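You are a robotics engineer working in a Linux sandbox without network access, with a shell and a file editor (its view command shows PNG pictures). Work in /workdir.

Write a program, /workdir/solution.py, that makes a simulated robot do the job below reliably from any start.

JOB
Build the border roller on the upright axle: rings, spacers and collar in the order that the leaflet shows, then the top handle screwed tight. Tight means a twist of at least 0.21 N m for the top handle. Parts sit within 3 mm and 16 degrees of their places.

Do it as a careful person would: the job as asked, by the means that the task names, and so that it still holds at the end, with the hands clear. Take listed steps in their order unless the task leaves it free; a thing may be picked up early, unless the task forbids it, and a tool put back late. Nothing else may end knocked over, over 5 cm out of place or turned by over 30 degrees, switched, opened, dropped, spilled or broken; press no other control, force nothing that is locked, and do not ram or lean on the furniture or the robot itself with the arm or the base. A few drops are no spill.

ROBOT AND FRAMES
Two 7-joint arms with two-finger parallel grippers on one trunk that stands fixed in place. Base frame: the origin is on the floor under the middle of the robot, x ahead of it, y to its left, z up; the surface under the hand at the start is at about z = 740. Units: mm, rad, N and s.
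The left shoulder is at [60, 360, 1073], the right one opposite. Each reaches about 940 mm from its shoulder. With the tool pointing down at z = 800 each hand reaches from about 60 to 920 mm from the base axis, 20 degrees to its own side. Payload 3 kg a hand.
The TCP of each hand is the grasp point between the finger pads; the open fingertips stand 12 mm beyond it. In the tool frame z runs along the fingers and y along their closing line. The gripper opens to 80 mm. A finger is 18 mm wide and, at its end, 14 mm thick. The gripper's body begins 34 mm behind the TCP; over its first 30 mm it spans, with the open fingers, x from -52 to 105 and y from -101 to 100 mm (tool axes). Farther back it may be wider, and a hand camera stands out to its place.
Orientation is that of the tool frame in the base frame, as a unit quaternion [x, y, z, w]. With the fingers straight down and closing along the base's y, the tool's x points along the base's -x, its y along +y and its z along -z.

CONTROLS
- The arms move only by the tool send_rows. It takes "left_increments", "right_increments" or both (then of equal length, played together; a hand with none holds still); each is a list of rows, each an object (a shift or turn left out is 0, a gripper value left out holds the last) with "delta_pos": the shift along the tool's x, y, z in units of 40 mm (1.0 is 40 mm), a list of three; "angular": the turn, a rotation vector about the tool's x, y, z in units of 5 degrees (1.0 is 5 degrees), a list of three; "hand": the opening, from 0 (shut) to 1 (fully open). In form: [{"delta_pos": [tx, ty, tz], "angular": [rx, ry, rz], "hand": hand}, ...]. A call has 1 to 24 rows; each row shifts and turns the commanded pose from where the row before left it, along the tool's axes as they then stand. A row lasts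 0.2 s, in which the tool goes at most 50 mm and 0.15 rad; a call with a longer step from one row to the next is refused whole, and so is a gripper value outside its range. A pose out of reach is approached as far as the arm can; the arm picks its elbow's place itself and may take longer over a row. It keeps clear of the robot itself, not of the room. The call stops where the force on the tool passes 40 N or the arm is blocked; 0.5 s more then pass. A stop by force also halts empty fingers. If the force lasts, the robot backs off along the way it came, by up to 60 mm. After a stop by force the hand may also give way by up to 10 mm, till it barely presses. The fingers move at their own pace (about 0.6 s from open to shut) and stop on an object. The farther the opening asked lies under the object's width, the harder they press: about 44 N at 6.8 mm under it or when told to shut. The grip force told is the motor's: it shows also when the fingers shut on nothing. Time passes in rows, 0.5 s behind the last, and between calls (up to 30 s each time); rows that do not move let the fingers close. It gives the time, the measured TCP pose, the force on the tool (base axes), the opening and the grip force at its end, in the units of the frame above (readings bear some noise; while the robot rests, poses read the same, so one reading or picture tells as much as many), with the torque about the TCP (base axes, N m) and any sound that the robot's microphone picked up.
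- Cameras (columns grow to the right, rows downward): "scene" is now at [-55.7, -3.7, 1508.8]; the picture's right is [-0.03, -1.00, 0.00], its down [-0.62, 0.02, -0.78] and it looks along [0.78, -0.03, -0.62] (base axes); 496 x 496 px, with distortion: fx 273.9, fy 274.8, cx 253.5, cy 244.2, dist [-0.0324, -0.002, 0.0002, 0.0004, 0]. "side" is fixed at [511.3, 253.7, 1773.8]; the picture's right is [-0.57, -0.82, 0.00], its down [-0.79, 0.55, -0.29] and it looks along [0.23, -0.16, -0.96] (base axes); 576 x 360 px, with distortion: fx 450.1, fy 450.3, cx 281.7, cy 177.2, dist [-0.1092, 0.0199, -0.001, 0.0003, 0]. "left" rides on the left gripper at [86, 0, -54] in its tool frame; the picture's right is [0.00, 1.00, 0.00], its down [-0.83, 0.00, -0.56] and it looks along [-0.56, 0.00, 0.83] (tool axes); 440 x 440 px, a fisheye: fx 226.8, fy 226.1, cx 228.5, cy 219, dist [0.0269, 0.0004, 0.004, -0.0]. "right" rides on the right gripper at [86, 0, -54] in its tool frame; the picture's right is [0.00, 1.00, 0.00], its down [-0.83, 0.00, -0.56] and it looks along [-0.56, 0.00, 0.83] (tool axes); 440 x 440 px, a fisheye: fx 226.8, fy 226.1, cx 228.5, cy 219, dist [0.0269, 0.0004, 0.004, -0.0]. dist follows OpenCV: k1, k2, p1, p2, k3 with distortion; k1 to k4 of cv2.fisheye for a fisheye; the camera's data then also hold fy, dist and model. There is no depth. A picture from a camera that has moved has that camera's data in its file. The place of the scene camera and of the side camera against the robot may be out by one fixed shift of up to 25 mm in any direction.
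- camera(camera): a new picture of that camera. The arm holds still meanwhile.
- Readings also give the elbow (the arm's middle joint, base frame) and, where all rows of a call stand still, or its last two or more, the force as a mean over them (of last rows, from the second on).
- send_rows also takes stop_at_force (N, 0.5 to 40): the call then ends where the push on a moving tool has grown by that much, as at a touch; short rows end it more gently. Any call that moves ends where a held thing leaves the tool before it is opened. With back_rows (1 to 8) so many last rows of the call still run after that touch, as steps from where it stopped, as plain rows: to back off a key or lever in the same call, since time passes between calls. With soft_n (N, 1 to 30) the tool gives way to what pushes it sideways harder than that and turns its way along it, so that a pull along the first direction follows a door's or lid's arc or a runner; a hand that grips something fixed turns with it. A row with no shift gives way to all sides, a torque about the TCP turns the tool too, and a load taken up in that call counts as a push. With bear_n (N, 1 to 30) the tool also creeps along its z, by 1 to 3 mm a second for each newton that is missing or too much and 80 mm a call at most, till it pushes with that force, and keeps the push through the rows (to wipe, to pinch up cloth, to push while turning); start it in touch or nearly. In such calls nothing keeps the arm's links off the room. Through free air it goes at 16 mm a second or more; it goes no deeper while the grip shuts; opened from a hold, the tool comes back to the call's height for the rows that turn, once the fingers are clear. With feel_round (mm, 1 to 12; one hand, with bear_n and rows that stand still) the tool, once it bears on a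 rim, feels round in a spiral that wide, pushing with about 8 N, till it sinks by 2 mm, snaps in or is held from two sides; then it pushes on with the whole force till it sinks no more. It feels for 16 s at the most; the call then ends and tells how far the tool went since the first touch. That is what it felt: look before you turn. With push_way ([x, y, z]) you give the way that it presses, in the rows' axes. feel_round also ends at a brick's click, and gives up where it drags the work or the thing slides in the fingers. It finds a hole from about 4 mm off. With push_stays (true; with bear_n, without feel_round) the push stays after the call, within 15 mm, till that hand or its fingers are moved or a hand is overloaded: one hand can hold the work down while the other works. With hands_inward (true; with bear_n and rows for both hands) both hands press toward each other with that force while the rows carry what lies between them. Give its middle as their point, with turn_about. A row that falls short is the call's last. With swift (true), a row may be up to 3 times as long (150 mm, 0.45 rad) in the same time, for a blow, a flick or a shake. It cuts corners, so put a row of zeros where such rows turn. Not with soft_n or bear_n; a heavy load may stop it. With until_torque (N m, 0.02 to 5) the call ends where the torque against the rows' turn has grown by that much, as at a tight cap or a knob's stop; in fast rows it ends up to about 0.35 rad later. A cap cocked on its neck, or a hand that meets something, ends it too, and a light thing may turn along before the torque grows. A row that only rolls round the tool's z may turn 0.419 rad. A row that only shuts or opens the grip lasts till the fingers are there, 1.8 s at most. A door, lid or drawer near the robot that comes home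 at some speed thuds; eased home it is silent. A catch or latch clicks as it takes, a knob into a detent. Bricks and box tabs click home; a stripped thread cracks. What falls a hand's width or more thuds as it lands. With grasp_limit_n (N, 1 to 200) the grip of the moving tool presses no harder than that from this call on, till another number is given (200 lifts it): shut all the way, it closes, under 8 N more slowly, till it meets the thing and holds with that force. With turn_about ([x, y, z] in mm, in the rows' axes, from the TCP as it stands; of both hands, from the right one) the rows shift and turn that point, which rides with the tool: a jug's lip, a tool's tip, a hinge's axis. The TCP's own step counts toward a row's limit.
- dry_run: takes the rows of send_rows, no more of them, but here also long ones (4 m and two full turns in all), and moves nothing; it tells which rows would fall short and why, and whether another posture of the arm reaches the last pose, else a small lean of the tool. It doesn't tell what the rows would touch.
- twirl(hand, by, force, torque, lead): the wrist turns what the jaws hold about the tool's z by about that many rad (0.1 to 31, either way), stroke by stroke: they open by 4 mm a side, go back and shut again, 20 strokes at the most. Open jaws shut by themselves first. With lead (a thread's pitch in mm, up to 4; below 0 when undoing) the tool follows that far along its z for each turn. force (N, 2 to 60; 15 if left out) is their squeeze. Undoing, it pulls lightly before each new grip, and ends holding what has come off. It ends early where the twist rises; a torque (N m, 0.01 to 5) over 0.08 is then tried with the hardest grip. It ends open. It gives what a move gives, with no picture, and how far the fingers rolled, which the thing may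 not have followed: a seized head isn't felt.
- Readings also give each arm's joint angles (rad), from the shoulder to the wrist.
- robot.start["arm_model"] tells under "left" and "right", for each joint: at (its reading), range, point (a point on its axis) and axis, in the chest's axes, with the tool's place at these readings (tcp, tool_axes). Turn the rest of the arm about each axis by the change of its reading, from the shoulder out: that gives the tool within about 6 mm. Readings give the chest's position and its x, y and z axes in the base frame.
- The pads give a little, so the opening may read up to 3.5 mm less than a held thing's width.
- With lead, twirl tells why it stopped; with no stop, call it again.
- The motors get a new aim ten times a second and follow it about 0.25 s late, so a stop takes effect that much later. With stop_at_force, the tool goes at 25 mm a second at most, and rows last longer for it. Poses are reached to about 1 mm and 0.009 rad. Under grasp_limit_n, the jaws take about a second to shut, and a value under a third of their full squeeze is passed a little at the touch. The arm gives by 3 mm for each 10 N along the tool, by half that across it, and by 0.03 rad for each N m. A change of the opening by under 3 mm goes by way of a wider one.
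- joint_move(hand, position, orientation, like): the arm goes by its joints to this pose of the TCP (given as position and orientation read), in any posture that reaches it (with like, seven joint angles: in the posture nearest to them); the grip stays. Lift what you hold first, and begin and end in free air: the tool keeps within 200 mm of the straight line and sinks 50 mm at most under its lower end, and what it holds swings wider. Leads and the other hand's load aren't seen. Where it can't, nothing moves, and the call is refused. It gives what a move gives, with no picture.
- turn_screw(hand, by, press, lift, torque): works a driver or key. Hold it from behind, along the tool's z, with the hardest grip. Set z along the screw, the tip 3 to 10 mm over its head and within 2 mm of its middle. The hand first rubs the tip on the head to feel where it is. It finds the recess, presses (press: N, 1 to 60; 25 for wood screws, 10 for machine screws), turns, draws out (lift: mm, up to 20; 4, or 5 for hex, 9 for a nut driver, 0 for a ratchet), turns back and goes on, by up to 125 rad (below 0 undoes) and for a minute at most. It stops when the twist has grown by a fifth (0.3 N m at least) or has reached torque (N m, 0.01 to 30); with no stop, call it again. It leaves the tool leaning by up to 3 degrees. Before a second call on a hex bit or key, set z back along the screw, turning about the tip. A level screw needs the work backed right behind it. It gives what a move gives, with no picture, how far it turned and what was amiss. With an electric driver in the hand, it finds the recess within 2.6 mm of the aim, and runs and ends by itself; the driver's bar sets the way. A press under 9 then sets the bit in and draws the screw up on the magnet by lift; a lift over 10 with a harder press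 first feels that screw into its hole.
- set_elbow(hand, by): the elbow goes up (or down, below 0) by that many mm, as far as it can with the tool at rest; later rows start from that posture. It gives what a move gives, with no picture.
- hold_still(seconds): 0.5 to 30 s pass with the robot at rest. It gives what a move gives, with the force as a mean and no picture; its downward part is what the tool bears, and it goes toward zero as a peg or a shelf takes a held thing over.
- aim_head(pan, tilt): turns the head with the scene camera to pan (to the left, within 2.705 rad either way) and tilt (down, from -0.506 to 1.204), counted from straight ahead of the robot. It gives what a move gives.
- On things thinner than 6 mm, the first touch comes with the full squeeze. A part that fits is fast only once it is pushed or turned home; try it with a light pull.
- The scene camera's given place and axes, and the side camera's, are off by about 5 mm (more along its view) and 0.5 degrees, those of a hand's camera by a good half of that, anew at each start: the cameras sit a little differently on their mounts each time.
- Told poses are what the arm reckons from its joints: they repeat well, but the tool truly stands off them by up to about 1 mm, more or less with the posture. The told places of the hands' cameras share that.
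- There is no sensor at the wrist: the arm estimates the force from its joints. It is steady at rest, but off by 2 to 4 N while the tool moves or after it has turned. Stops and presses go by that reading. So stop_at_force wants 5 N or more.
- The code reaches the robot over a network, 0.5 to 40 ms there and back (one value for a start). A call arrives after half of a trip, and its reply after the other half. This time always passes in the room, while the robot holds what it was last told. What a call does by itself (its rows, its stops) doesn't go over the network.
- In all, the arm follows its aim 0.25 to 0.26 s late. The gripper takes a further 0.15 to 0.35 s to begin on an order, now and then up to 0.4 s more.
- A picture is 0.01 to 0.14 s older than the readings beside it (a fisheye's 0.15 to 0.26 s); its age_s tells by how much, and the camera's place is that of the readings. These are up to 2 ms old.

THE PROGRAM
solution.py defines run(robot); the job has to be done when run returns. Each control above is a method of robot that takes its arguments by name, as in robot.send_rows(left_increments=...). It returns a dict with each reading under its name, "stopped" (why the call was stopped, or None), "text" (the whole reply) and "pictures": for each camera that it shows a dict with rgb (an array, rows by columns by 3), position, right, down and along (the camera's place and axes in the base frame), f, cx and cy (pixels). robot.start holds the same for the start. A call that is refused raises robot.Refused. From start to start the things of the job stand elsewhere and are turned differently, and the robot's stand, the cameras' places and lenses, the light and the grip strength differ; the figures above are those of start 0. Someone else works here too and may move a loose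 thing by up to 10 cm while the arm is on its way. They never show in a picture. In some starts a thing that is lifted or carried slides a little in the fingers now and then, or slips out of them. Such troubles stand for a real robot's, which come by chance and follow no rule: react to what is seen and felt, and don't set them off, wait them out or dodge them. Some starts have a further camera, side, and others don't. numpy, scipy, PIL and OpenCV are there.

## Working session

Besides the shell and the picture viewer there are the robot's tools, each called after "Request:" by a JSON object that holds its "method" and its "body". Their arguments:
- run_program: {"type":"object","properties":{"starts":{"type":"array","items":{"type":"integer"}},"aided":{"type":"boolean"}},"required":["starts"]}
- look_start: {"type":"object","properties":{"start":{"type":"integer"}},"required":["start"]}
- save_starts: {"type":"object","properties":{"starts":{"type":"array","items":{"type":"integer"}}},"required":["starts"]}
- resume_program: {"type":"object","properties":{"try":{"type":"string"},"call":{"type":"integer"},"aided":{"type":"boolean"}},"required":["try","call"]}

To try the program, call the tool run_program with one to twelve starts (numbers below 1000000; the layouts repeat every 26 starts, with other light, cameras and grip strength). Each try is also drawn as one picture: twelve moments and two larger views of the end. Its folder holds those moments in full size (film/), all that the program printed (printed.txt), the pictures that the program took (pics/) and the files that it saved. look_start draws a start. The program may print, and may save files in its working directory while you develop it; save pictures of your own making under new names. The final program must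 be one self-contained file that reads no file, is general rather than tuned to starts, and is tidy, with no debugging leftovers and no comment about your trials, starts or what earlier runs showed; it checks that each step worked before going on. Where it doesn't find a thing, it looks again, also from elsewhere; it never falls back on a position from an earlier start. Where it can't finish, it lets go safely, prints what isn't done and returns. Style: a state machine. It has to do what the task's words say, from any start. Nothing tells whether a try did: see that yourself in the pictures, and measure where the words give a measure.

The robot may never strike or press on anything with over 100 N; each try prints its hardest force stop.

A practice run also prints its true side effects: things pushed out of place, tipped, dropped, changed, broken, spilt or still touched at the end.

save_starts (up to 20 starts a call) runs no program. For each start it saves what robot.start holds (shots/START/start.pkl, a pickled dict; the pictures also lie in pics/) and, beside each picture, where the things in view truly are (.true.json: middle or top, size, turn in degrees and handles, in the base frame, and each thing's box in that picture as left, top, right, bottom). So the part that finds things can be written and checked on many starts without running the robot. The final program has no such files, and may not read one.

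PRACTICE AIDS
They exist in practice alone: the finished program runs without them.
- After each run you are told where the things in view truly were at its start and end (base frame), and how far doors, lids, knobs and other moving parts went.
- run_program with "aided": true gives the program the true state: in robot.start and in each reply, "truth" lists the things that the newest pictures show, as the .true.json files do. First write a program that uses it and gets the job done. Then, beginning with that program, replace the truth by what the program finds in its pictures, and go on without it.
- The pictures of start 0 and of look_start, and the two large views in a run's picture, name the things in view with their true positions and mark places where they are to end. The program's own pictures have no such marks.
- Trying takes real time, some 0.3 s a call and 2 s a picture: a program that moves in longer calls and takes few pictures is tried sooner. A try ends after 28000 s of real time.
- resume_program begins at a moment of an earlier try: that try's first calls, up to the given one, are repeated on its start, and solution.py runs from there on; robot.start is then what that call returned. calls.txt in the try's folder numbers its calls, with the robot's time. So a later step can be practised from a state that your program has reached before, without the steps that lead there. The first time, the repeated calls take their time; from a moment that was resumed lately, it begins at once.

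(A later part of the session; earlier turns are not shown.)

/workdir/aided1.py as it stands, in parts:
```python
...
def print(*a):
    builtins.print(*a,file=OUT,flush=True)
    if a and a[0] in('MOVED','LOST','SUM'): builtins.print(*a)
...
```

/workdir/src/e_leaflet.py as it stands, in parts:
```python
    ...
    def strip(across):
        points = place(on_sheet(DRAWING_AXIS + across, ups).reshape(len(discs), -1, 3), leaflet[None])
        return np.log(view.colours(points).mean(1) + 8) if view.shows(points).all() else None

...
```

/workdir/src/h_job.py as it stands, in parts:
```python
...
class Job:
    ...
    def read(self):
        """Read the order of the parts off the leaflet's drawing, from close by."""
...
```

Request:
{"method": "run_program", "body": {"starts": [3,5,6], "aided": true}}

```text
start 3: the program ran to its end; ended at 651 s after 447 calls; force stops 0; side effects: none; picture: runs/015_start3/film.png
truly, at the start (base frame, mm): line pattern ring middle [822.0, 282.0, 746.0], turned -102.0 degrees; short spacer middle [643.0, -250.0, 744.0], turned -45.0 degrees; wave pattern ring middle [669.0, -21.0, 746.0], turned -49.0 degrees; long spacer middle [712.0, 230.0, 747.0], turned -19.0 degrees; dot pattern ring middle [798.0, -228.0, 746.0], turned 12.0 degrees; long spacer middle [770.0, -89.0, 747.0], turned -33.0 degrees; diamond pattern ring middle [739.0, 151.0, 746.0], turned 1.0 degrees; short spacer middle [878.0, 143.0, 744.0], turned 4.0 degrees; bar pattern ring middle [633.0, 288.0, 746.0], turned 71.0 degrees; brass collar middle [642.0, -334.0, 744.0], turned 70.0 degrees; top handle middle [916.0, -210.0, 773.0], turned 118.0 degrees; roller axle middle [777.0, 10.0, 845.0], turned -90.0 degrees
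truly, at the end (base frame, mm): line pattern ring middle [777.0, 10.0, 822.0], turned -153.0 degrees; short spacer middle [777.0, 10.0, 907.0], turned 26.0 degrees; wave pattern ring middle [777.0, 10.0, 843.0], turned -33.0 degrees; long spacer middle [777.0, 10.0, 883.0], turned -93.0 degrees; dot pattern ring middle [777.0, 10.0, 870.0], turned 86.0 degrees; long spacer middle [777.0, 10.0, 856.0], turned -33.0 degrees; diamond pattern ring middle [777.0, 10.0, 897.0], turned -34.0 degrees; short spacer middle [777.0, 10.0, 832.0], turned 27.0 degrees; bar pattern ring middle [777.0, 10.0, 918.0], turned -34.0 degrees; brass collar middle [777.0, 10.0, 928.0], turned -94.0 degrees; top handle middle [777.0, 10.0, 966.0], turned 92.0 degrees; short bar middle [747.0, -597.0, 756.0], turned 0.0 degrees; long bar middle [747.0, -649.0, 756.0], turned 0.0 degrees; bar rest middle [747.0, -675.0, 746.0], turned -90.0 degrees; short bar middle [747.0, -701.0, 756.0], turned 0.0 degrees; roller axle middle [777.0, 10.0, 845.0], turned -93.0 degrees
Done: the roller is built and its handle is tight.
ODD 5:carry>recover 5:recover>choose 9:carry>recover 9:recover>choose

start 5: the program ran to its end; ended at 435 s after 310 calls; force stops 0; side effects: none; picture: runs/015_start5/film.png
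truly, at the start (base frame, mm): line pattern ring middle [804.0, 267.0, 746.0], turned -98.0 degrees; short spacer middle [746.0, -289.0, 744.0], turned -55.0 degrees; wave pattern ring middle [744.0, -183.0, 746.0], turned -92.0 degrees; long spacer middle [693.0, 386.0, 747.0], turned -64.0 degrees; dot pattern ring middle [819.0, -265.0, 746.0], turned -9.0 degrees; long spacer middle [777.0, -83.0, 747.0], turned 7.0 degrees; diamond pattern ring middle [617.0, 114.0, 746.0], turned 51.0 degrees; short spacer middle [833.0, 145.0, 744.0], turned 45.0 degrees; bar pattern ring middle [697.0, 218.0, 746.0], turned 12.0 degrees; brass collar middle [673.0, -311.0, 744.0], turned 26.0 degrees; top handle middle [888.0, -352.0, 773.0], turned 82.0 degrees; roller axle middle [777.0, 10.0, 845.0], turned -90.0 degrees
truly, at the end (base frame, mm): line pattern ring middle [778.0, 10.0, 822.0], turned -151.0 degrees; short spacer middle [746.0, -289.0, 744.0], turned -55.0 degrees; wave pattern ring middle [777.0, 10.0, 843.0], turned -30.0 degrees; long spacer middle [703.0, 142.0, 756.0], turned -61.0 degrees; dot pattern ring middle [777.0, 10.0, 870.0], turned 31.0 degrees; long spacer middle [777.0, 10.0, 856.0], turned -90.0 degrees; diamond pattern ring middle [617.0, 114.0, 746.0], turned 51.0 degrees; short spacer middle [777.0, 10.0, 832.0], turned -30.0 degrees; bar pattern ring middle [697.0, 218.0, 746.0], turned 12.0 degrees; brass collar middle [673.0, -311.0, 744.0], turned 26.0 degrees; top handle middle [888.0, -352.0, 773.0], turned 82.0 degrees; short bar middle [747.0, -597.0, 756.0], turned 0.0 degrees; long bar middle [747.0, -649.0, 756.0], turned 0.0 degrees; bar rest middle [747.0, -675.0, 746.0], turned -90.0 degrees; short bar middle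 [747.0, -701.0, 756.0], turned 0.0 degrees; border roller leaflet middle [1015.0, 119.0, 873.0], turned -77.0 degrees
Not done, as no long white spacer was found where a hand can take it. Still to fit: long white spacer, green ring, short brown spacer, yellow ring, brass collar, top handle.
ODD 5:carry>recover 5:recover>choose 5:choose>search 5:search>search 5:search>search 5:search>search 5:search>give_up 5:give_up>None

start 6: the program ran to its end; ended at 632 s after 432 calls; force stops 0; side effects: none; picture: runs/015_start6/film.png
truly, at the start (base frame, mm): line pattern ring middle [804.0, 265.0, 746.0], turned -110.0 degrees; short spacer middle [648.0, -169.0, 744.0], turned -39.0 degrees; wave pattern ring middle [729.0, -143.0, 746.0], turned -53.0 degrees; long spacer middle [718.0, 304.0, 747.0], turned -15.0 degrees; dot pattern ring middle [811.0, -205.0, 746.0], turned 12.0 degrees; long spacer middle [810.0, -127.0, 747.0], turned 2.0 degrees; diamond pattern ring middle [740.0, 122.0, 746.0], turned 29.0 degrees; short spacer middle [813.0, 189.0, 744.0], turned 18.0 degrees; bar pattern ring middle [691.0, 229.0, 746.0], turned 31.0 degrees; brass collar middle [625.0, -297.0, 744.0], turned 60.0 degrees; top handle middle [798.0, -358.0, 773.0], turned 104.0 degrees
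truly, at the end (base frame, mm): line pattern ring middle [777.0, 10.0, 822.0], turned 147.0 degrees; short spacer middle [777.0, 10.0, 832.0], turned 27.0 degrees; wave pattern ring middle [777.0, 10.0, 843.0], turned -33.0 degrees; long spacer middle [777.0, 10.0, 883.0], turned -33.0 degrees; dot pattern ring middle [777.0, 10.0, 870.0], turned 87.0 degrees; long spacer middle [777.0, 10.0, 856.0], turned 87.0 degrees; diamond pattern ring middle [777.0, 10.0, 897.0], turned 26.0 degrees; short spacer middle [777.0, 10.0, 907.0], turned 26.0 degrees; bar pattern ring middle [777.0, 10.0, 918.0], turned -94.0 degrees; brass collar middle [777.0, 10.0, 928.0], turned -154.0 degrees; top handle middle [777.0, 10.0, 966.0], turned 166.0 degrees; short bar middle [747.0, -597.0, 756.0], turned 0.0 degrees; border roller leaflet middle [1031.0, 243.0, 873.0], turned -107.0 degrees; long bar middle [747.0, -649.0, 756.0], turned 0.0 degrees; bar rest middle [747.0, -675.0, 746.0], turned -90.0 degrees; short bar middle [747.0, -701.0, 756.0], turned 0.0 degrees
Done: the roller is built and its handle is tight.
ODD 1:hover>choose HEARD(thud) 7:carry>recover 7:recover>choose
```

```bash
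cd /workdir; for s in 3 5 6; do echo "--- $s"; grep -B12 -A5 '^== recover' runs/015_start$s/out.txt | grep -v parts | cut -c1-200; done
```

```text
--- 3
== pick 5 long white spacer
#139 t211.4 l n1 [711.7 230.9 801.9] h7 l30 F [0.7, 0.0, -3.0] Tz -0.11 w 45.6   
#140 t213.1 l n6 [711.3 230.9 777.6] h7 l30 F [0.5, 0.0, 1.2] Tz 0.19 w 45.6   
#142 picture 33 left [('long spac', [712.0, 230.0, 747.0], -19.0, 0)]
    fit_standing [711.8 230.6 755. ] [-20.   0.   0.] 0.75
#143 t215.9 l n6 [711.3 230.7 755.6] h7 l30 F [-1.5, -0.3, -0.1] Tz 0.0 w 46.0   
#145 picture 34 left [('long spac', [712.0, 230.0, 747.0], -19.0, 0)]
    fit_standing [712.  230.7 755. ] [-20.7   0.    0. ] 0.71
#146 t218.7 l n1 [711.2 230.8 755.6] h7 l30 F [-1.0, 0.6, -0.5] Tz -0.19 w 30.8   
== carry 5 long white spacer
#147 t220.7 l n20 [717.3 155.1 809.4] h3 l30 F [-1.7, -0.7, -1.4] Tz -0.09 w 0.0 stopped in row 8 (left hand): the held thing left the tool; the comman  
== recover 5 long white spacer
#148 t221.8 l n1 [716.9 157.5 809. ] h3 l30 F [-1.6, 0.4, 0.0] Tz -0.2 w 46.0   
#149 t224.8 l n12 [ 717.2  157.5 1016.5] h3 l30 F [-1.5, 0.7, -1.3] Tz -0.3 w 80.0   
#151 picture 35 left [('diamond p', [739.0, 151.0, 746.0], 1.0, 0)]
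== choose 5 long white spacer
--
== pick 9 brass collar
#245 t373.9 r n1 [ 642.5 -332.3  801.2] h-99 l30 F [0.3, 0.2, 2.5] Tz -0.03 w 51.6   
#246 t375.8 r n6 [ 642.  -333.2  778.1] h-99 l30 F [-0.9, -0.8, 0.4] Tz 0.06 w 51.6   
#248 picture 57 right [('brass col', [642.0, -334.0, 744.0], 70.0, 0)]
    fit_standing [ 642.6 -332.5  749. ] [7.7 0.  0. ] 0.70
#249 t378.8 r n6 [ 642.2 -333.   756.3] h-99 l30 F [0.1, 1.0, -0.1] Tz -0.06 w 51.6   
#251 picture 58 right [('brass col', [642.0, -334.0, 744.0], 70.0, 0)]
    fit_standing [ 642.4 -332.1  749. ] [7.3 0.  0. ] 0.65
#252 t381.5 r n1 [ 642.2 -333.1  756.2] h-99 l30 F [0.1, 1.4, 0.9] Tz -0.03 w 37.2   
== carry 9 brass collar
#253 t386.4 r n21 [ 700.1 -271.4  810.5] h17 l-0 F [-0.2, 1.0, -4.1] Tz 0.05 w 37.2   
#254 t388.7 r n20 [ 727.3 -111.3  821.6] h31 l19 F [0.4, 0.1, -2.1] Tz -0.04 w 0.0 stopped in row 9 (right hand): the held thing left the tool; the comma  
== recover 9 brass collar
#255 t390.0 r n1 [ 726.  -110.4  820.4] h32 l19 F [0.7, -0.2, -2.6] Tz -0.03 w 52.0   
#256 t393.1 r n12 [ 726.2 -109.7 1015.7] h32 l19 F [0.9, 0.8, -3.3] Tz -0.05 w 80.0   
#258 picture 59 right []
== choose 9 brass collar
--- 5
== pick 5 long white spacer
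#146 t232.9 l n1 [692.3 384.4 801. ] h86 l30 F [-1.3, 0.4, -0.8] Tz -0.01 w 45.8   
#147 t234.7 l n6 [692.7 383.8 778.1] h86 l30 F [-0.4, 0.9, 0.3] Tz 0.06 w 45.8   
#149 picture 34 left [('long spac', [693.0, 386.0, 747.0], -64.0, 0)]
    fit_standing [693.7 385.3 755. ] [-5.8  0.   0. ] 0.62
#150 t237.4 l n6 [693.1 383.9 755.9] h86 l30 F [1.5, -0.3, 0.5] Tz -0.01 w 45.8   
#152 picture 35 left [('long spac', [693.0, 386.0, 747.0], -64.0, 0)]
    fit_standing [693.7 385.2 755. ] [-4.7  0.   0. ] 0.69
#153 t240.1 l n1 [693.  383.9 756. ] h86 l30 F [1.6, -0.6, 0.5] Tz 0.05 w 30.8   
== carry 5 long white spacer
#154 t243.4 l n14 [715.3 150.6 831.3] h33 l30 F [3.1, -0.1, -0.4] Tz -0.04 w 30.8   
#155 t245.3 l n13 [718.2 127.9 919.2] h28 l30 F [2.9, 0.1, 1.8] Tz 0.01 w 0.0 stopped in row 7 (left hand): the held thing left the tool; the comman  
== recover 5 long white spacer
#156 t246.6 l n1 [718.  128.3 917.6] h28 l30 F [3.8, 0.7, 0.7] Tz -0.08 w 46.2   
#157 t248.5 l n7 [ 718.   128.3 1015.2] h28 l30 F [-0.6, 0.2, 0.6] Tz -0.2 w 80.0   
#159 picture 36 left [('long spac', [703.0, 142.0, 756.0], -61.0, 90)]
== choose 5 long white spacer
--- 6
== pick 7 short brown spacer
#183 t278.1 l n1 [859.5 269.  801.5] h11 l30 F [-0.8, -1.0, -0.4] Tz 0.12 w 45.9   
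#184 t279.8 l n6 [859.3 267.8 779. ] h11 l30 F [1.6, -0.1, -0.1] Tz 0.04 w 45.9   
#186 picture 44 left [('short spa', [860.0, 268.0, 744.0], 25.0, 0)]
    fit_standing [860.1 268.2 749. ] [27.6  0.   0. ] 0.58
#187 t282.6 l n6 [859.7 268.  756.6] h11 l30 F [0.8, -0.5, -2.1] Tz 0.1 w 45.9   
#189 picture 45 left [('short spa', [860.0, 268.0, 744.0], 25.0, 0)]
    fit_standing [860.1 268.3 749. ] [25.  0.  0.] 0.53
#190 t285.3 l n1 [859.6 268.2 756.6] h11 l30 F [0.7, -0.4, -2.1] Tz 0.11 w 30.6   
== carry 7 short brown spacer
#191 t289.6 l n22 [763.5  82.3 926.5] h-34 l30 F [-0.7, -0.5, 1.1] Tz 0.26 w 0.0 stopped in row 20 (left hand): the held thing left the tool; the comma thud 
== recover 7 short brown spacer
#192 t291.0 l n1 [763.6  82.2 926.3] h-34 l30 F [0.3, -1.1, 0.7] Tz 0.06 w 45.6   
#193 t292.9 l n7 [ 763.2   82.6 1016.6] h-34 l30 F [1.5, 0.9, 1.5] Tz -0.13 w 79.5   
#195 picture 46 left [('short spa', [797.0, 127.0, 744.0], -13.0, 0)]
== choose 7 short brown spacer
```

View /workdir/runs/015_start5/film.png

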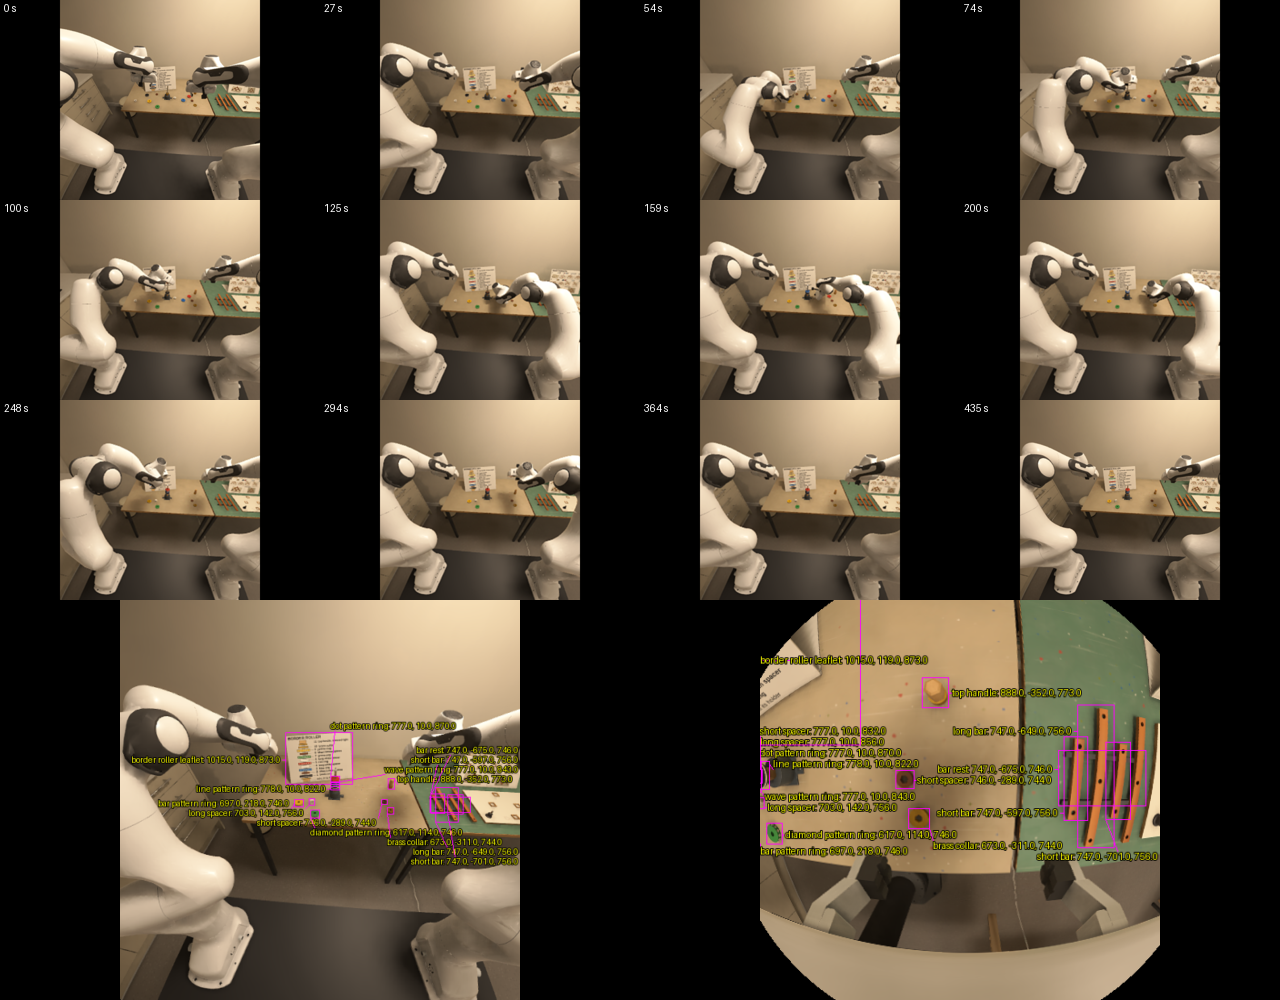

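```bash
cd /workdir && cat > an1.py <<'E'
import sys,re
for run in sys.argv[1:]:
    L=open(f'/workdir/runs/{run}/out.txt').read().split('\n'); st=None; print(run)
    for i,l in enumerate(L):
        if l.startswith('=='): st=l.split()[1:4]
        if st and st[0] in('aim','seat') and 'picture' in l:
            tr=re.findall(r'\[([-\d., ]+)\], ([-\d.]+), (\d+)',l)
            print(' ',*st,'true',tr[:1],'|',L[i+1].replace('fit_held','').strip(),'|',L[i+2].replace('seen hold','').strip()[:-5],'|',re.sub(r' 947.*\]',']',L[i+3].replace('fit_tip','').strip()))
        if 'fit_threaded' in l: print('       ',l.strip())
E
python an1.py 015_start3 015_start6 | sed "s/'//g" | cut -c1-210
```

```text
015_start3
  aim 0 black true [(737.0, 12.0, 966.0, -150.0, 0)] | [737.3  12.  972.2] [-29.7   0.    0.1] 0.68 | (foot [-9.1  0.1 14.3] lean 40.0 twist 30.1) | [777.2  10.8] 0.71
        fit_threaded 826.00 0.74
  aim 1 short true [(747.0, 4.0, 964.0, 30.0, 0)] | [746.4   4.6 968.1] [31.3  0.  -0.3] 0.59 | (foot [-10.9   0.1  14. ] lean 40.2 twist 20.0) | [777.2  10.6] 0.82
        fit_threaded 837.00 0.59
  aim 2 blue true [(731.0, 16.0, 966.0, -30.0, 0)] | [730.4  16.  970.6] [31.3  0.2  1.6] 0.64 | (foot [-9.  -0.1 15.4] lean 30.1 twist 36.6) | [776.6  10.7] 0.64
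        fit_threaded 849.00 0.67
  aim 3 long true [(742.0, -21.0, 967.0, -29.0, 0)] | [741.7 -21.1 973.3] [26.9 -1.2  1.3] 0.54 | (foot [-8.3  0.2 14.7] lean 29.9 twist 48.6) | [776.9  10.6] 0.79
        fit_threaded 864.00 0.63
  aim 4 red true [(737.0, -11.0, 965.0, 89.0, 0)] | [735.8 -11.1 969.8] [88.8 -0.2  0.4] 0.65 | (foot [-8.  -0.1 14.9] lean 30.0 twist 1.5) | [776.5  10.8] 0.79
        fit_threaded 876.00 0.63
  aim 5 long true [(730.0, 15.0, 966.0, -90.0, 0)] | [730.   15.5 973.3] [-90.8   0.2   2.4] 0.72 | (foot [-7.3  0.  13.8] lean 30.0 twist 36.3) | [777.1  11. ] 0.81
        fit_threaded 892.00 0.53
  aim 6 green true [(743.0, 43.0, 966.0, -32.0, 0)] | [744.   44.4 971.5] [-31.4   0.9   0.9] 0.70 | (foot [-8.  -0.5 14.2] lean 30.0 twist 11.6) | [777.6  11.6] 0.84
        fit_threaded 903.00 0.62
  aim 7 short true [(734.0, 19.0, 962.0, 30.0, 0)] | [732.8  19.3 964.9] [91.6  0.   0.2] 0.60 | (foot [-8.4  0.2 15.9] lean 30.4 twist 40.4) | [776.7  10.7] 0.75
        fit_threaded 912.00 0.58
  aim 8 yellow true [(730.0, 15.0, 965.0, -30.0, 0)] | [730.   15.9 971. ] [-90.4   0.2   1.5] 0.66 | (foot [-7.6 -0.1 14.1] lean 30.1 twist 36.7) | [776.9  10.7] 0.72
        fit_threaded 923.00 0.72
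  aim 9 brass true [(731.0, 4.0, 964.0, -89.0, 0)] | [730.2   4.4 967. ] [91.3 -0.3  1.7] 0.66 | (foot [-8.4 -0.  16. ] lean 30.0 twist 20.6) | [776.7  10.2] 0.67
        fit_threaded 932.00 0.67
  aim 10 top true [(745.0, -24.0, 993.0, 137.0, 0)] | [ 744.5  -24.1 1026.2] [77.4  0.4 -0.3] 0.64 | (foot [-24.1   0.3  43.6] lean 29.8 twist 30.1) | [777.1  10.8] 0.72
  seat 10 top true [(777.0, 11.0, 971.0, 137.0, 0)] | [ 777.5   10.9 1004.5] [77.8  0.1 -0.1] 0.64 | (foot [-24.1   0.5  43.4] lean 29.8 twist 30.5) | == screw 10 top handle
015_start6
  aim 0 black true [(748.0, 37.0, 965.0, 149.0, 0)] | [748.   37.  971.2] [-88.4  -0.   -0. ] 0.71 | (foot [-9.6  0.1 13.3] lean 40.0 twist 11.0) | [776.7  10.5] 0.72
        fit_threaded 828.00 0.73
  aim 1 short true [(749.0, -3.0, 964.0, 29.0, 0)] | [748.1  -3.9 967.8] [90.6  0.1 -0.2] 0.56 | (foot [-11.5  -0.3  13.4] lean 39.9 twist 2.0) | [776.5   9.9] 0.82
        fit_threaded 839.00 0.57
  aim 2 blue true [(732.0, -3.0, 966.0, -30.0, 0)] | [731.7  -3.5 971.1] [31.9 -0.3  1. ] 0.65 | (foot [-8.2 -0.2 14.4] lean 29.9 twist 12.5) | [777.   10.1] 0.65
        fit_threaded 848.00 0.66
  aim 3 long true [(738.0, -29.0, 967.0, 90.0, 0)] | [737.9 -29.4 974. ] [89.9 -1.4  1.4] 0.56 | (foot [-8.2 -0.3 13.6] lean 24.9 twist 44.2) | [776.7   9.6] 0.82
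        fit_threaded 865.00 0.62
  aim 4 red true [(744.0, -25.0, 966.0, 89.0, 0)] | [743.8 -25.3 971.5] [89.5 -0.8  0.8] 0.64 | (foot [-8.6 -0.2 14.3] lean 30.0 twist 42.8) | [776.6   9.7] 0.69
        fit_threaded 876.00 0.62
  aim 5 long true [(730.0, 1.0, 968.0, -30.0, 0)] | [730.1   0.8 973.9] [-29.7  -0.2   1.3] 0.65 | (foot [-8.8  0.4 14.9] lean 29.9 twist 19.6) | [777.  10.] 0.81
        fit_threaded 891.00 0.53
  aim 6 green true [(733.0, 26.0, 965.0, 28.0, 0)] | [732.2  26.6 970.7] [29.5  0.2  0.5] 0.65 | (foot [-7.7 -0.2 14.4] lean 30.2 twist 48.5) | [776.9  10.2] 0.83
        fit_threaded 902.00 0.61
  aim 7 short true [(730.0, 5.0, 964.0, 29.0, 0)] | [728.7   5.2 967.4] [31.  -0.1  1. ] 0.58 | (foot [-8.8 -0.  15.3] lean 30.0 twist 22.8) | [776.8  10.2] 0.76
        fit_threaded 911.00 0.60
  aim 8 yellow true [(735.0, 34.0, 966.0, -87.0, 1)] | [735.   33.8 971.6] [-146.5    0.4    0.8] 0.71 | (foot [-8.2  0.1 15.8] lean 30.0 twist 4.3) | [776.9  10.1] 0.67
        fit_threaded 923.00 0.67
  aim 9 brass true [(741.0, -23.0, 964.0, -150.0, 0)] | [740.5 -23.7 967.9] [147.8  -1.1   1.2] 0.66 | (foot [-10.4  -0.6  13.6] lean 30.1 twist 47.8) | [776.4   9.3] 0.67
        fit_threaded 933.00 0.66
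  aim 10 top true [(735.0, -37.0, 993.0, -163.0, 0)] | [ 733.9  -36.8 1026.8] [137.1   0.1  -0.1] 0.68 | (foot [-17.   -0.5  45.7] lean 19.9 twist 30.1) | [776.8  10.1] 0.68
  seat 10 top true [(777.0, 10.0, 971.0, -163.0, 0)] | [ 776.5   10.1 1004.3] [137.1   0.1  -0.1] 0.67 | (foot [-17.1  -0.6  45.9] lean 19.9 twist 30.1) | == screw 10 top handle
```

```bash
cd /workdir && for s in 3 6; do echo "--- $s"; sed -n '/^== screw/,$p' runs/015_start$s/out.txt | sed "s/'top handl', //" > /tmp/s.txt; head -9 /tmp/s.txt | cut -c1-160; echo ...; tail -n 19 /tmp/s.txt| cut -c1-160; grep -c 'n1 .* w 3[78]' /tmp/s.txt; done; grep -A12 '^== read' runs/015_start6/out.txt | cut -c1-150;  grep -A6 '^== hover 1 ' runs/015_start6/out.txt | cut -c1-330 | head -20
```

```text
--- 3
== screw 10 top handle
#298 t452.8 r n3 [776.3  11.6 988. ] h27 l30 F [0.4, 0.7, -0.1] Tz -0.22 w 23.6   [([777.0, 11.0, 971.0], 117.0, 0)]
#299 t453.9 r n3 [776.6  10.6 987.7] h7 l30 F [1.0, -0.3, 0.0] Tz 0.01 w 23.6   [([777.0, 10.0, 971.0], 97.0, 0)]
#300 t455.0 r n3 [776.6  10.7 987.6] h-13 l30 F [0.4, -0.4, 2.3] Tz -0.09 w 23.6   [([777.0, 11.0, 970.0], 77.0, 0)]
#301 t456.1 r n1 [776.3  11.2 986.5] h-13 l30 F [0.3, 0.6, 0.8] Tz -0.14 w 38.8   [([777.0, 10.0, 970.0], 77.0, 0)]
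#302 t458.3 r n8 [776.   11.8 988.8] h48 l20 F [-0.1, 0.5, 0.1] Tz 0.09 w 38.8   [([777.0, 10.0, 970.0], 77.0, 0)]
#303 t459.6 r n1 [776.1  11.7 988.5] h48 l20 F [0.7, -0.9, 0.6] Tz 0.14 w 23.6   [([776.0, 11.0, 971.0], 77.0, 0)]
#304 t460.7 r n3 [776.5  10.9 988.4] h27 l20 F [1.7, 0.4, 3.4] Tz -0.1 w 23.6   [([776.0, 11.0, 970.0], 57.0, 0)]
#305 t462.0 r n3 [776.7  10.9 988.3] h7 l20 F [-2.1, 0.6, 3.5] Tz 0.01 w 23.6   [([777.0, 11.0, 970.0], 37.0, 0)]
...
#431 t628.6 r n3 [777.1  10.9 988.4] h9 l20 F [0.8, -0.3, 0.0] Tz 0.05 w 23.6   [([777.0, 10.0, 966.0], -141.0, 0)]
#432 t629.7 r n3 [777.2  10.4 988.3] h-11 l20 F [2.9, -0.6, 4.5] Tz 0.02 w 23.6   [([777.0, 10.0, 966.0], -161.0, 0)]
#433 t631.3 r n1 [777.1  10.5 988.2] h-11 l20 F [2.1, 0.3, 0.6] Tz 0.01 w 38.8   [([777.0, 10.0, 966.0], -161.0, 0)]
#434 t633.4 r n8 [777.2  11.4 988.2] h49 l20 F [1.5, 0.7, 1.8] Tz 0.08 w 38.8   [([777.0, 10.0, 966.0], -161.0, 0)]
#435 t634.5 r n1 [777.4  10.5 988.2] h49 l20 F [0.5, 0.6, 1.4] Tz 0.03 w 23.6   [([777.0, 10.0, 966.0], -161.0, 0)]
#436 t635.7 r n3 [777.2  10.6 988.1] h29 l20 F [0.0, -0.4, 0.3] Tz -0.1 w 23.6   [([777.0, 10.0, 966.0], 179.0, 0)]
#437 t636.8 r n3 [777.2  10.4 988. ] h9 l20 F [1.7, 0.4, 2.3] Tz 0.01 w 23.6   [([777.0, 10.0, 966.0], 159.0, 0)]
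#438 t637.9 r n3 [777.3  10.2 987.9] h-11 l20 F [-2.0, -0.1, 2.7] Tz 0.13 w 23.6   [([777.0, 10.0, 966.0], 139.0, 0)]
#439 t638.9 r n1 [777.2  10.2 986.5] h-11 l20 F [-2.3, -0.8, 0.3] Tz 0.14 w 38.8   [([777.0, 10.0, 966.0], 139.0, 0)]
#440 t641.0 r n8 [777.1   9.8 988. ] h49 l20 F [-0.5, 0.2, -1.2] Tz 0.04 w 38.8   [([777.0, 10.0, 966.0], 139.0, 0)]
#441 t642.1 r n1 [776.9   9.8 988. ] h49 l20 F [-0.1, -0.2, -0.9] Tz 0.08 w 23.6   [([777.0, 10.0, 966.0], 139.0, 0)]
#442 t643.3 r n3 [776.7  10.3 987.9] h29 l20 F [-2.2, -0.7, 0.5] Tz 0.2 w 23.6   [([777.0, 10.0, 966.0], 119.0, 0)]
#443 t644.4 r n3 [776.6  10.6 987.8] h10 l20 F [-1.1, -1.9, 1.6] Tz 0.4 w 23.6   [([777.0, 10.0, 966.0], 100.0, 0)]
#444 t645.5 r n3 [778.4  10.4 988. ] h-10 l20 F [3.3, 0.1, 2.3] Tz 0.58 w 25.6   [([777.0, 10.0, 966.0], 92.0, 0)]
== finish 10 top handle
#445 t646.5 r n1 [777.1  11.2 986.4] h-11 l20 F [0.6, 0.4, 0.3] Tz 0.0 w 49.6   
#446 t647.8 r n4 [ 777.2   10.4 1047.3] h-11 l20 F [0.1, 1.1, 0.1] Tz -0.02 w 49.6   
#447 t650.6 r n11 [ 751.5 -400.8 1048.3] h1 l20 F [-0.2, 0.9, 0.8] Tz -0.07 w 49.6   
cpu 20.532403229
24
--- 6
== screw 10 top handle
#283 t430.1 r n3 [777.8   9.7 987.3] h28 l20 F [-0.8, -0.2, -0.9] Tz 0.01 w 23.7   [([778.0, 10.0, 971.0], 178.0, 0)]
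#284 t431.2 r n3 [777.3  10.3 987.2] h7 l20 F [0.2, -0.2, 2.4] Tz -0.02 w 23.7   [([777.0, 10.0, 971.0], 157.0, 0)]
#285 t432.3 r n3 [777.1   9.6 987.2] h-13 l20 F [1.1, -0.5, 3.8] Tz -0.13 w 23.7   [([777.0, 10.0, 970.0], 137.0, 0)]
#286 t434.3 r n1 [776.9   9.6 987.1] h-13 l20 F [0.4, 0.8, -0.3] Tz -0.07 w 38.7   [([777.0, 10.0, 970.0], 138.0, 0)]
#287 t436.4 r n8 [776.4  10.1 986.8] h48 l20 F [-0.1, 0.7, 0.3] Tz 0.05 w 38.7   [([777.0, 10.0, 970.0], 138.0, 0)]
#288 t437.5 r n1 [777.2   9.8 987.5] h48 l20 F [0.0, 1.4, 1.0] Tz -0.15 w 23.7   [([777.0, 10.0, 970.0], 138.0, 0)]
#289 t438.8 r n3 [777.3  10.  987.5] h28 l20 F [1.0, -1.5, 2.3] Tz 0.13 w 23.7   [([777.0, 10.0, 970.0], 117.0, 0)]
#290 t439.9 r n3 [777.2   9.8 987.5] h8 l20 F [0.1, 0.9, 2.4] Tz -0.09 w 23.7   [([777.0, 10.0, 970.0], 98.0, 0)]
...
#416 t608.7 r n3 [777.4  10.5 986.9] h9 l20 F [1.2, -1.1, 1.4] Tz 0.03 w 23.7   [([777.0, 10.0, 966.0], -81.0, 0)]
#417 t609.8 r n3 [776.4  10.  986.9] h-11 l20 F [2.5, -0.4, 4.4] Tz -0.09 w 23.7   [([776.0, 10.0, 966.0], -101.0, 0)]
#418 t611.0 r n1 [776.2  10.  985.3] h-11 l20 F [0.6, -0.2, 0.6] Tz -0.02 w 38.7   [([777.0, 10.0, 966.0], -101.0, 0)]
#419 t613.1 r n8 [776.6  10.1 987.7] h49 l20 F [0.5, -0.4, -0.2] Tz -0.01 w 38.7   [([777.0, 10.0, 966.0], -101.0, 0)]
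#420 t614.2 r n1 [776.7  10.  987.7] h49 l20 F [0.3, -0.8, -0.4] Tz 0.02 w 23.7   [([777.0, 10.0, 966.0], -101.0, 0)]
#421 t615.4 r n3 [777.2   9.8 987.7] h29 l20 F [0.1, -0.6, 3.7] Tz 0.01 w 23.7   [([777.0, 10.0, 966.0], -121.0, 0)]
#422 t616.5 r n3 [777.2  10.1 987.7] h9 l20 F [1.2, -1.3, 3.3] Tz 0.14 w 23.7   [([777.0, 10.0, 966.0], -141.0, 0)]
#423 t617.7 r n3 [776.9   9.9 987.6] h-11 l20 F [-0.2, -0.1, 4.4] Tz 0.03 w 23.7   [([777.0, 10.0, 966.0], -161.0, 0)]
#424 t619.2 r n1 [776.8   9.8 987.4] h-11 l20 F [-0.4, -0.1, 1.1] Tz -0.05 w 38.7   [([777.0, 10.0, 966.0], -161.0, 0)]
#425 t621.5 r n8 [776.6  10.4 987.1] h49 l20 F [0.2, 0.2, -0.7] Tz -0.04 w 38.7   [([777.0, 10.0, 966.0], -161.0, 0)]
#426 t622.6 r n1 [776.8  10.3 987.2] h49 l20 F [1.1, 1.2, -0.7] Tz -0.04 w 23.7   [([777.0, 10.0, 966.0], -160.0, 0)]
#427 t623.9 r n3 [777.4  10.1 987.3] h30 l20 F [0.5, -2.4, -0.5] Tz 0.42 w 23.7   [([777.0, 10.0, 966.0], -180.0, 0)]
#428 t625.0 r n3 [777.2  10.1 987.2] h10 l20 F [-0.5, -1.9, 3.0] Tz 0.51 w 24.6   [([777.0, 10.0, 966.0], 166.0, 0)]
#429 t626.2 r n3 [776.3  10.  986.7] h-10 l20 F [-0.3, 1.1, 3.9] Tz 0.4 w 27.0   [([777.0, 10.0, 966.0], 165.0, 0)]
== finish 10 top handle
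#430 t627.8 r n1 [776.2  10.  986.5] h-10 l20 F [0.0, 0.5, -0.6] Tz -0.02 w 50.1   
#431 t629.1 r n4 [ 776.5   10.1 1046.4] h-11 l20 F [0.8, -0.2, -0.7] Tz 0.03 w 50.1   
#432 t631.9 r n11 [ 753.8 -402.1 1046.3] h2 l20 F [-1.0, 1.8, -0.6] Tz -0.09 w 50.1   
cpu 19.915474664
24
== read 0 None
#22 t40.7 r n10 [ 740.5 -400.2 1020.4] h-0 l20 F [-1.8, 0.6, -0.2] Tz -0.24 w 80.1   
#23 t42.6 l n7 [ 787.5  425.  1029.6] h-17 l55 F [1.4, 0.5, -4.4] Tz 0.36 w 80.1   
#25 picture 6 left []
    read_order bsblrlgsyb
== choose 0 black ring
== hover 0 black ring
#26 t48.0 l n16 [806.2 265.7 827.3] h59 l40 F [0.5, -0.9, -3.4] Tz 0.43 w 63.9   
#28 picture 7 left [('line patt', [804.0, 265.0, 746.0], -110.0, 0)]
    parts [('gre', 740, 122, 0.5), ('top', 798, -359, 0.33), ('lon', 810, -126, 0.62), ('blu', 729, -142, 0.54), ('red', 810, -205, 0.5), ('yel', 693,
== pick 0 black ring
#29 t50.0 l n1 [803.4 264.2 801.4] h59 l40 F [1.0, -0.2, -2.5] Tz 0.41 w 63.9   
#30 t51.8 l n6 [803.6 264.3 778.4] h59 l40 F [-2.4, -1.9, 0.1] Tz -0.1 w 63.9   
== hover 1 short brown spacer
#49 t81.2 l n14 [811.1 188.9 827.1] h5 l40 F [-1.8, 1.6, -2.5] Tz -0.11 w 45.9   
#51 picture 12 left []
    parts [('gre', 740, 122, 0.5), ('top', 798, -359, 0.33), ('lon', 810, -126, 0.62), ('blu', 729, -142, 0.54), ('red', 810, -205, 0.5), ('yel', 693, 231, 0.44), ('bra', 624, -297, 0.45), ('sho', 647, -168, 0.26), ('lon', 718, 304, 0.43), ('sho', 860, 269, 0.57)]
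== choose 1 short brown spacer
#52 t87.5 l n17 [ 739.5  399.5 1019.5] h0 l20 F [-1.6, -0.9, -1.8] Tz 0.03 w 45.9   
== hover 1 short brown spacer
#53 t91.2 r n13 [ 646.2 -166.4  827.6] h-42 l40 F [-0.5, 0.8, 0.4] Tz -0.17 w 45.9   
#55 picture 13 right [('short spa', [648.0, -169.0, 744.0], -39.0, 0)]
    parts [('gre', 740, 122, 0.5), ('top', 798, -359, 0.33), ('yel', 693, 231, 0.44), ('lon', 718, 304, 0.43), ('sho', 860, 269, 0.57), ('lon', 811, -128, 0.69), ('red', 812, -206, 0.62), ('bra', 625, -298, 0.61), ('blu', 730, -143, 0.61), ('sho', 649, -169, 0.44)]
== pick 1 short brown spacer
#56 t93.3 r n1 [ 647.5 -167.3  801.2] h-42 l40 F [0.5, 0.3, 0.8] Tz -0.21 w 45.9   
#57 t95.0 r n6 [ 647.9 -167.7  778.3] h-42 l40 F [0.4, -0.1, -0.8] Tz 0.12 w 45.9   
```

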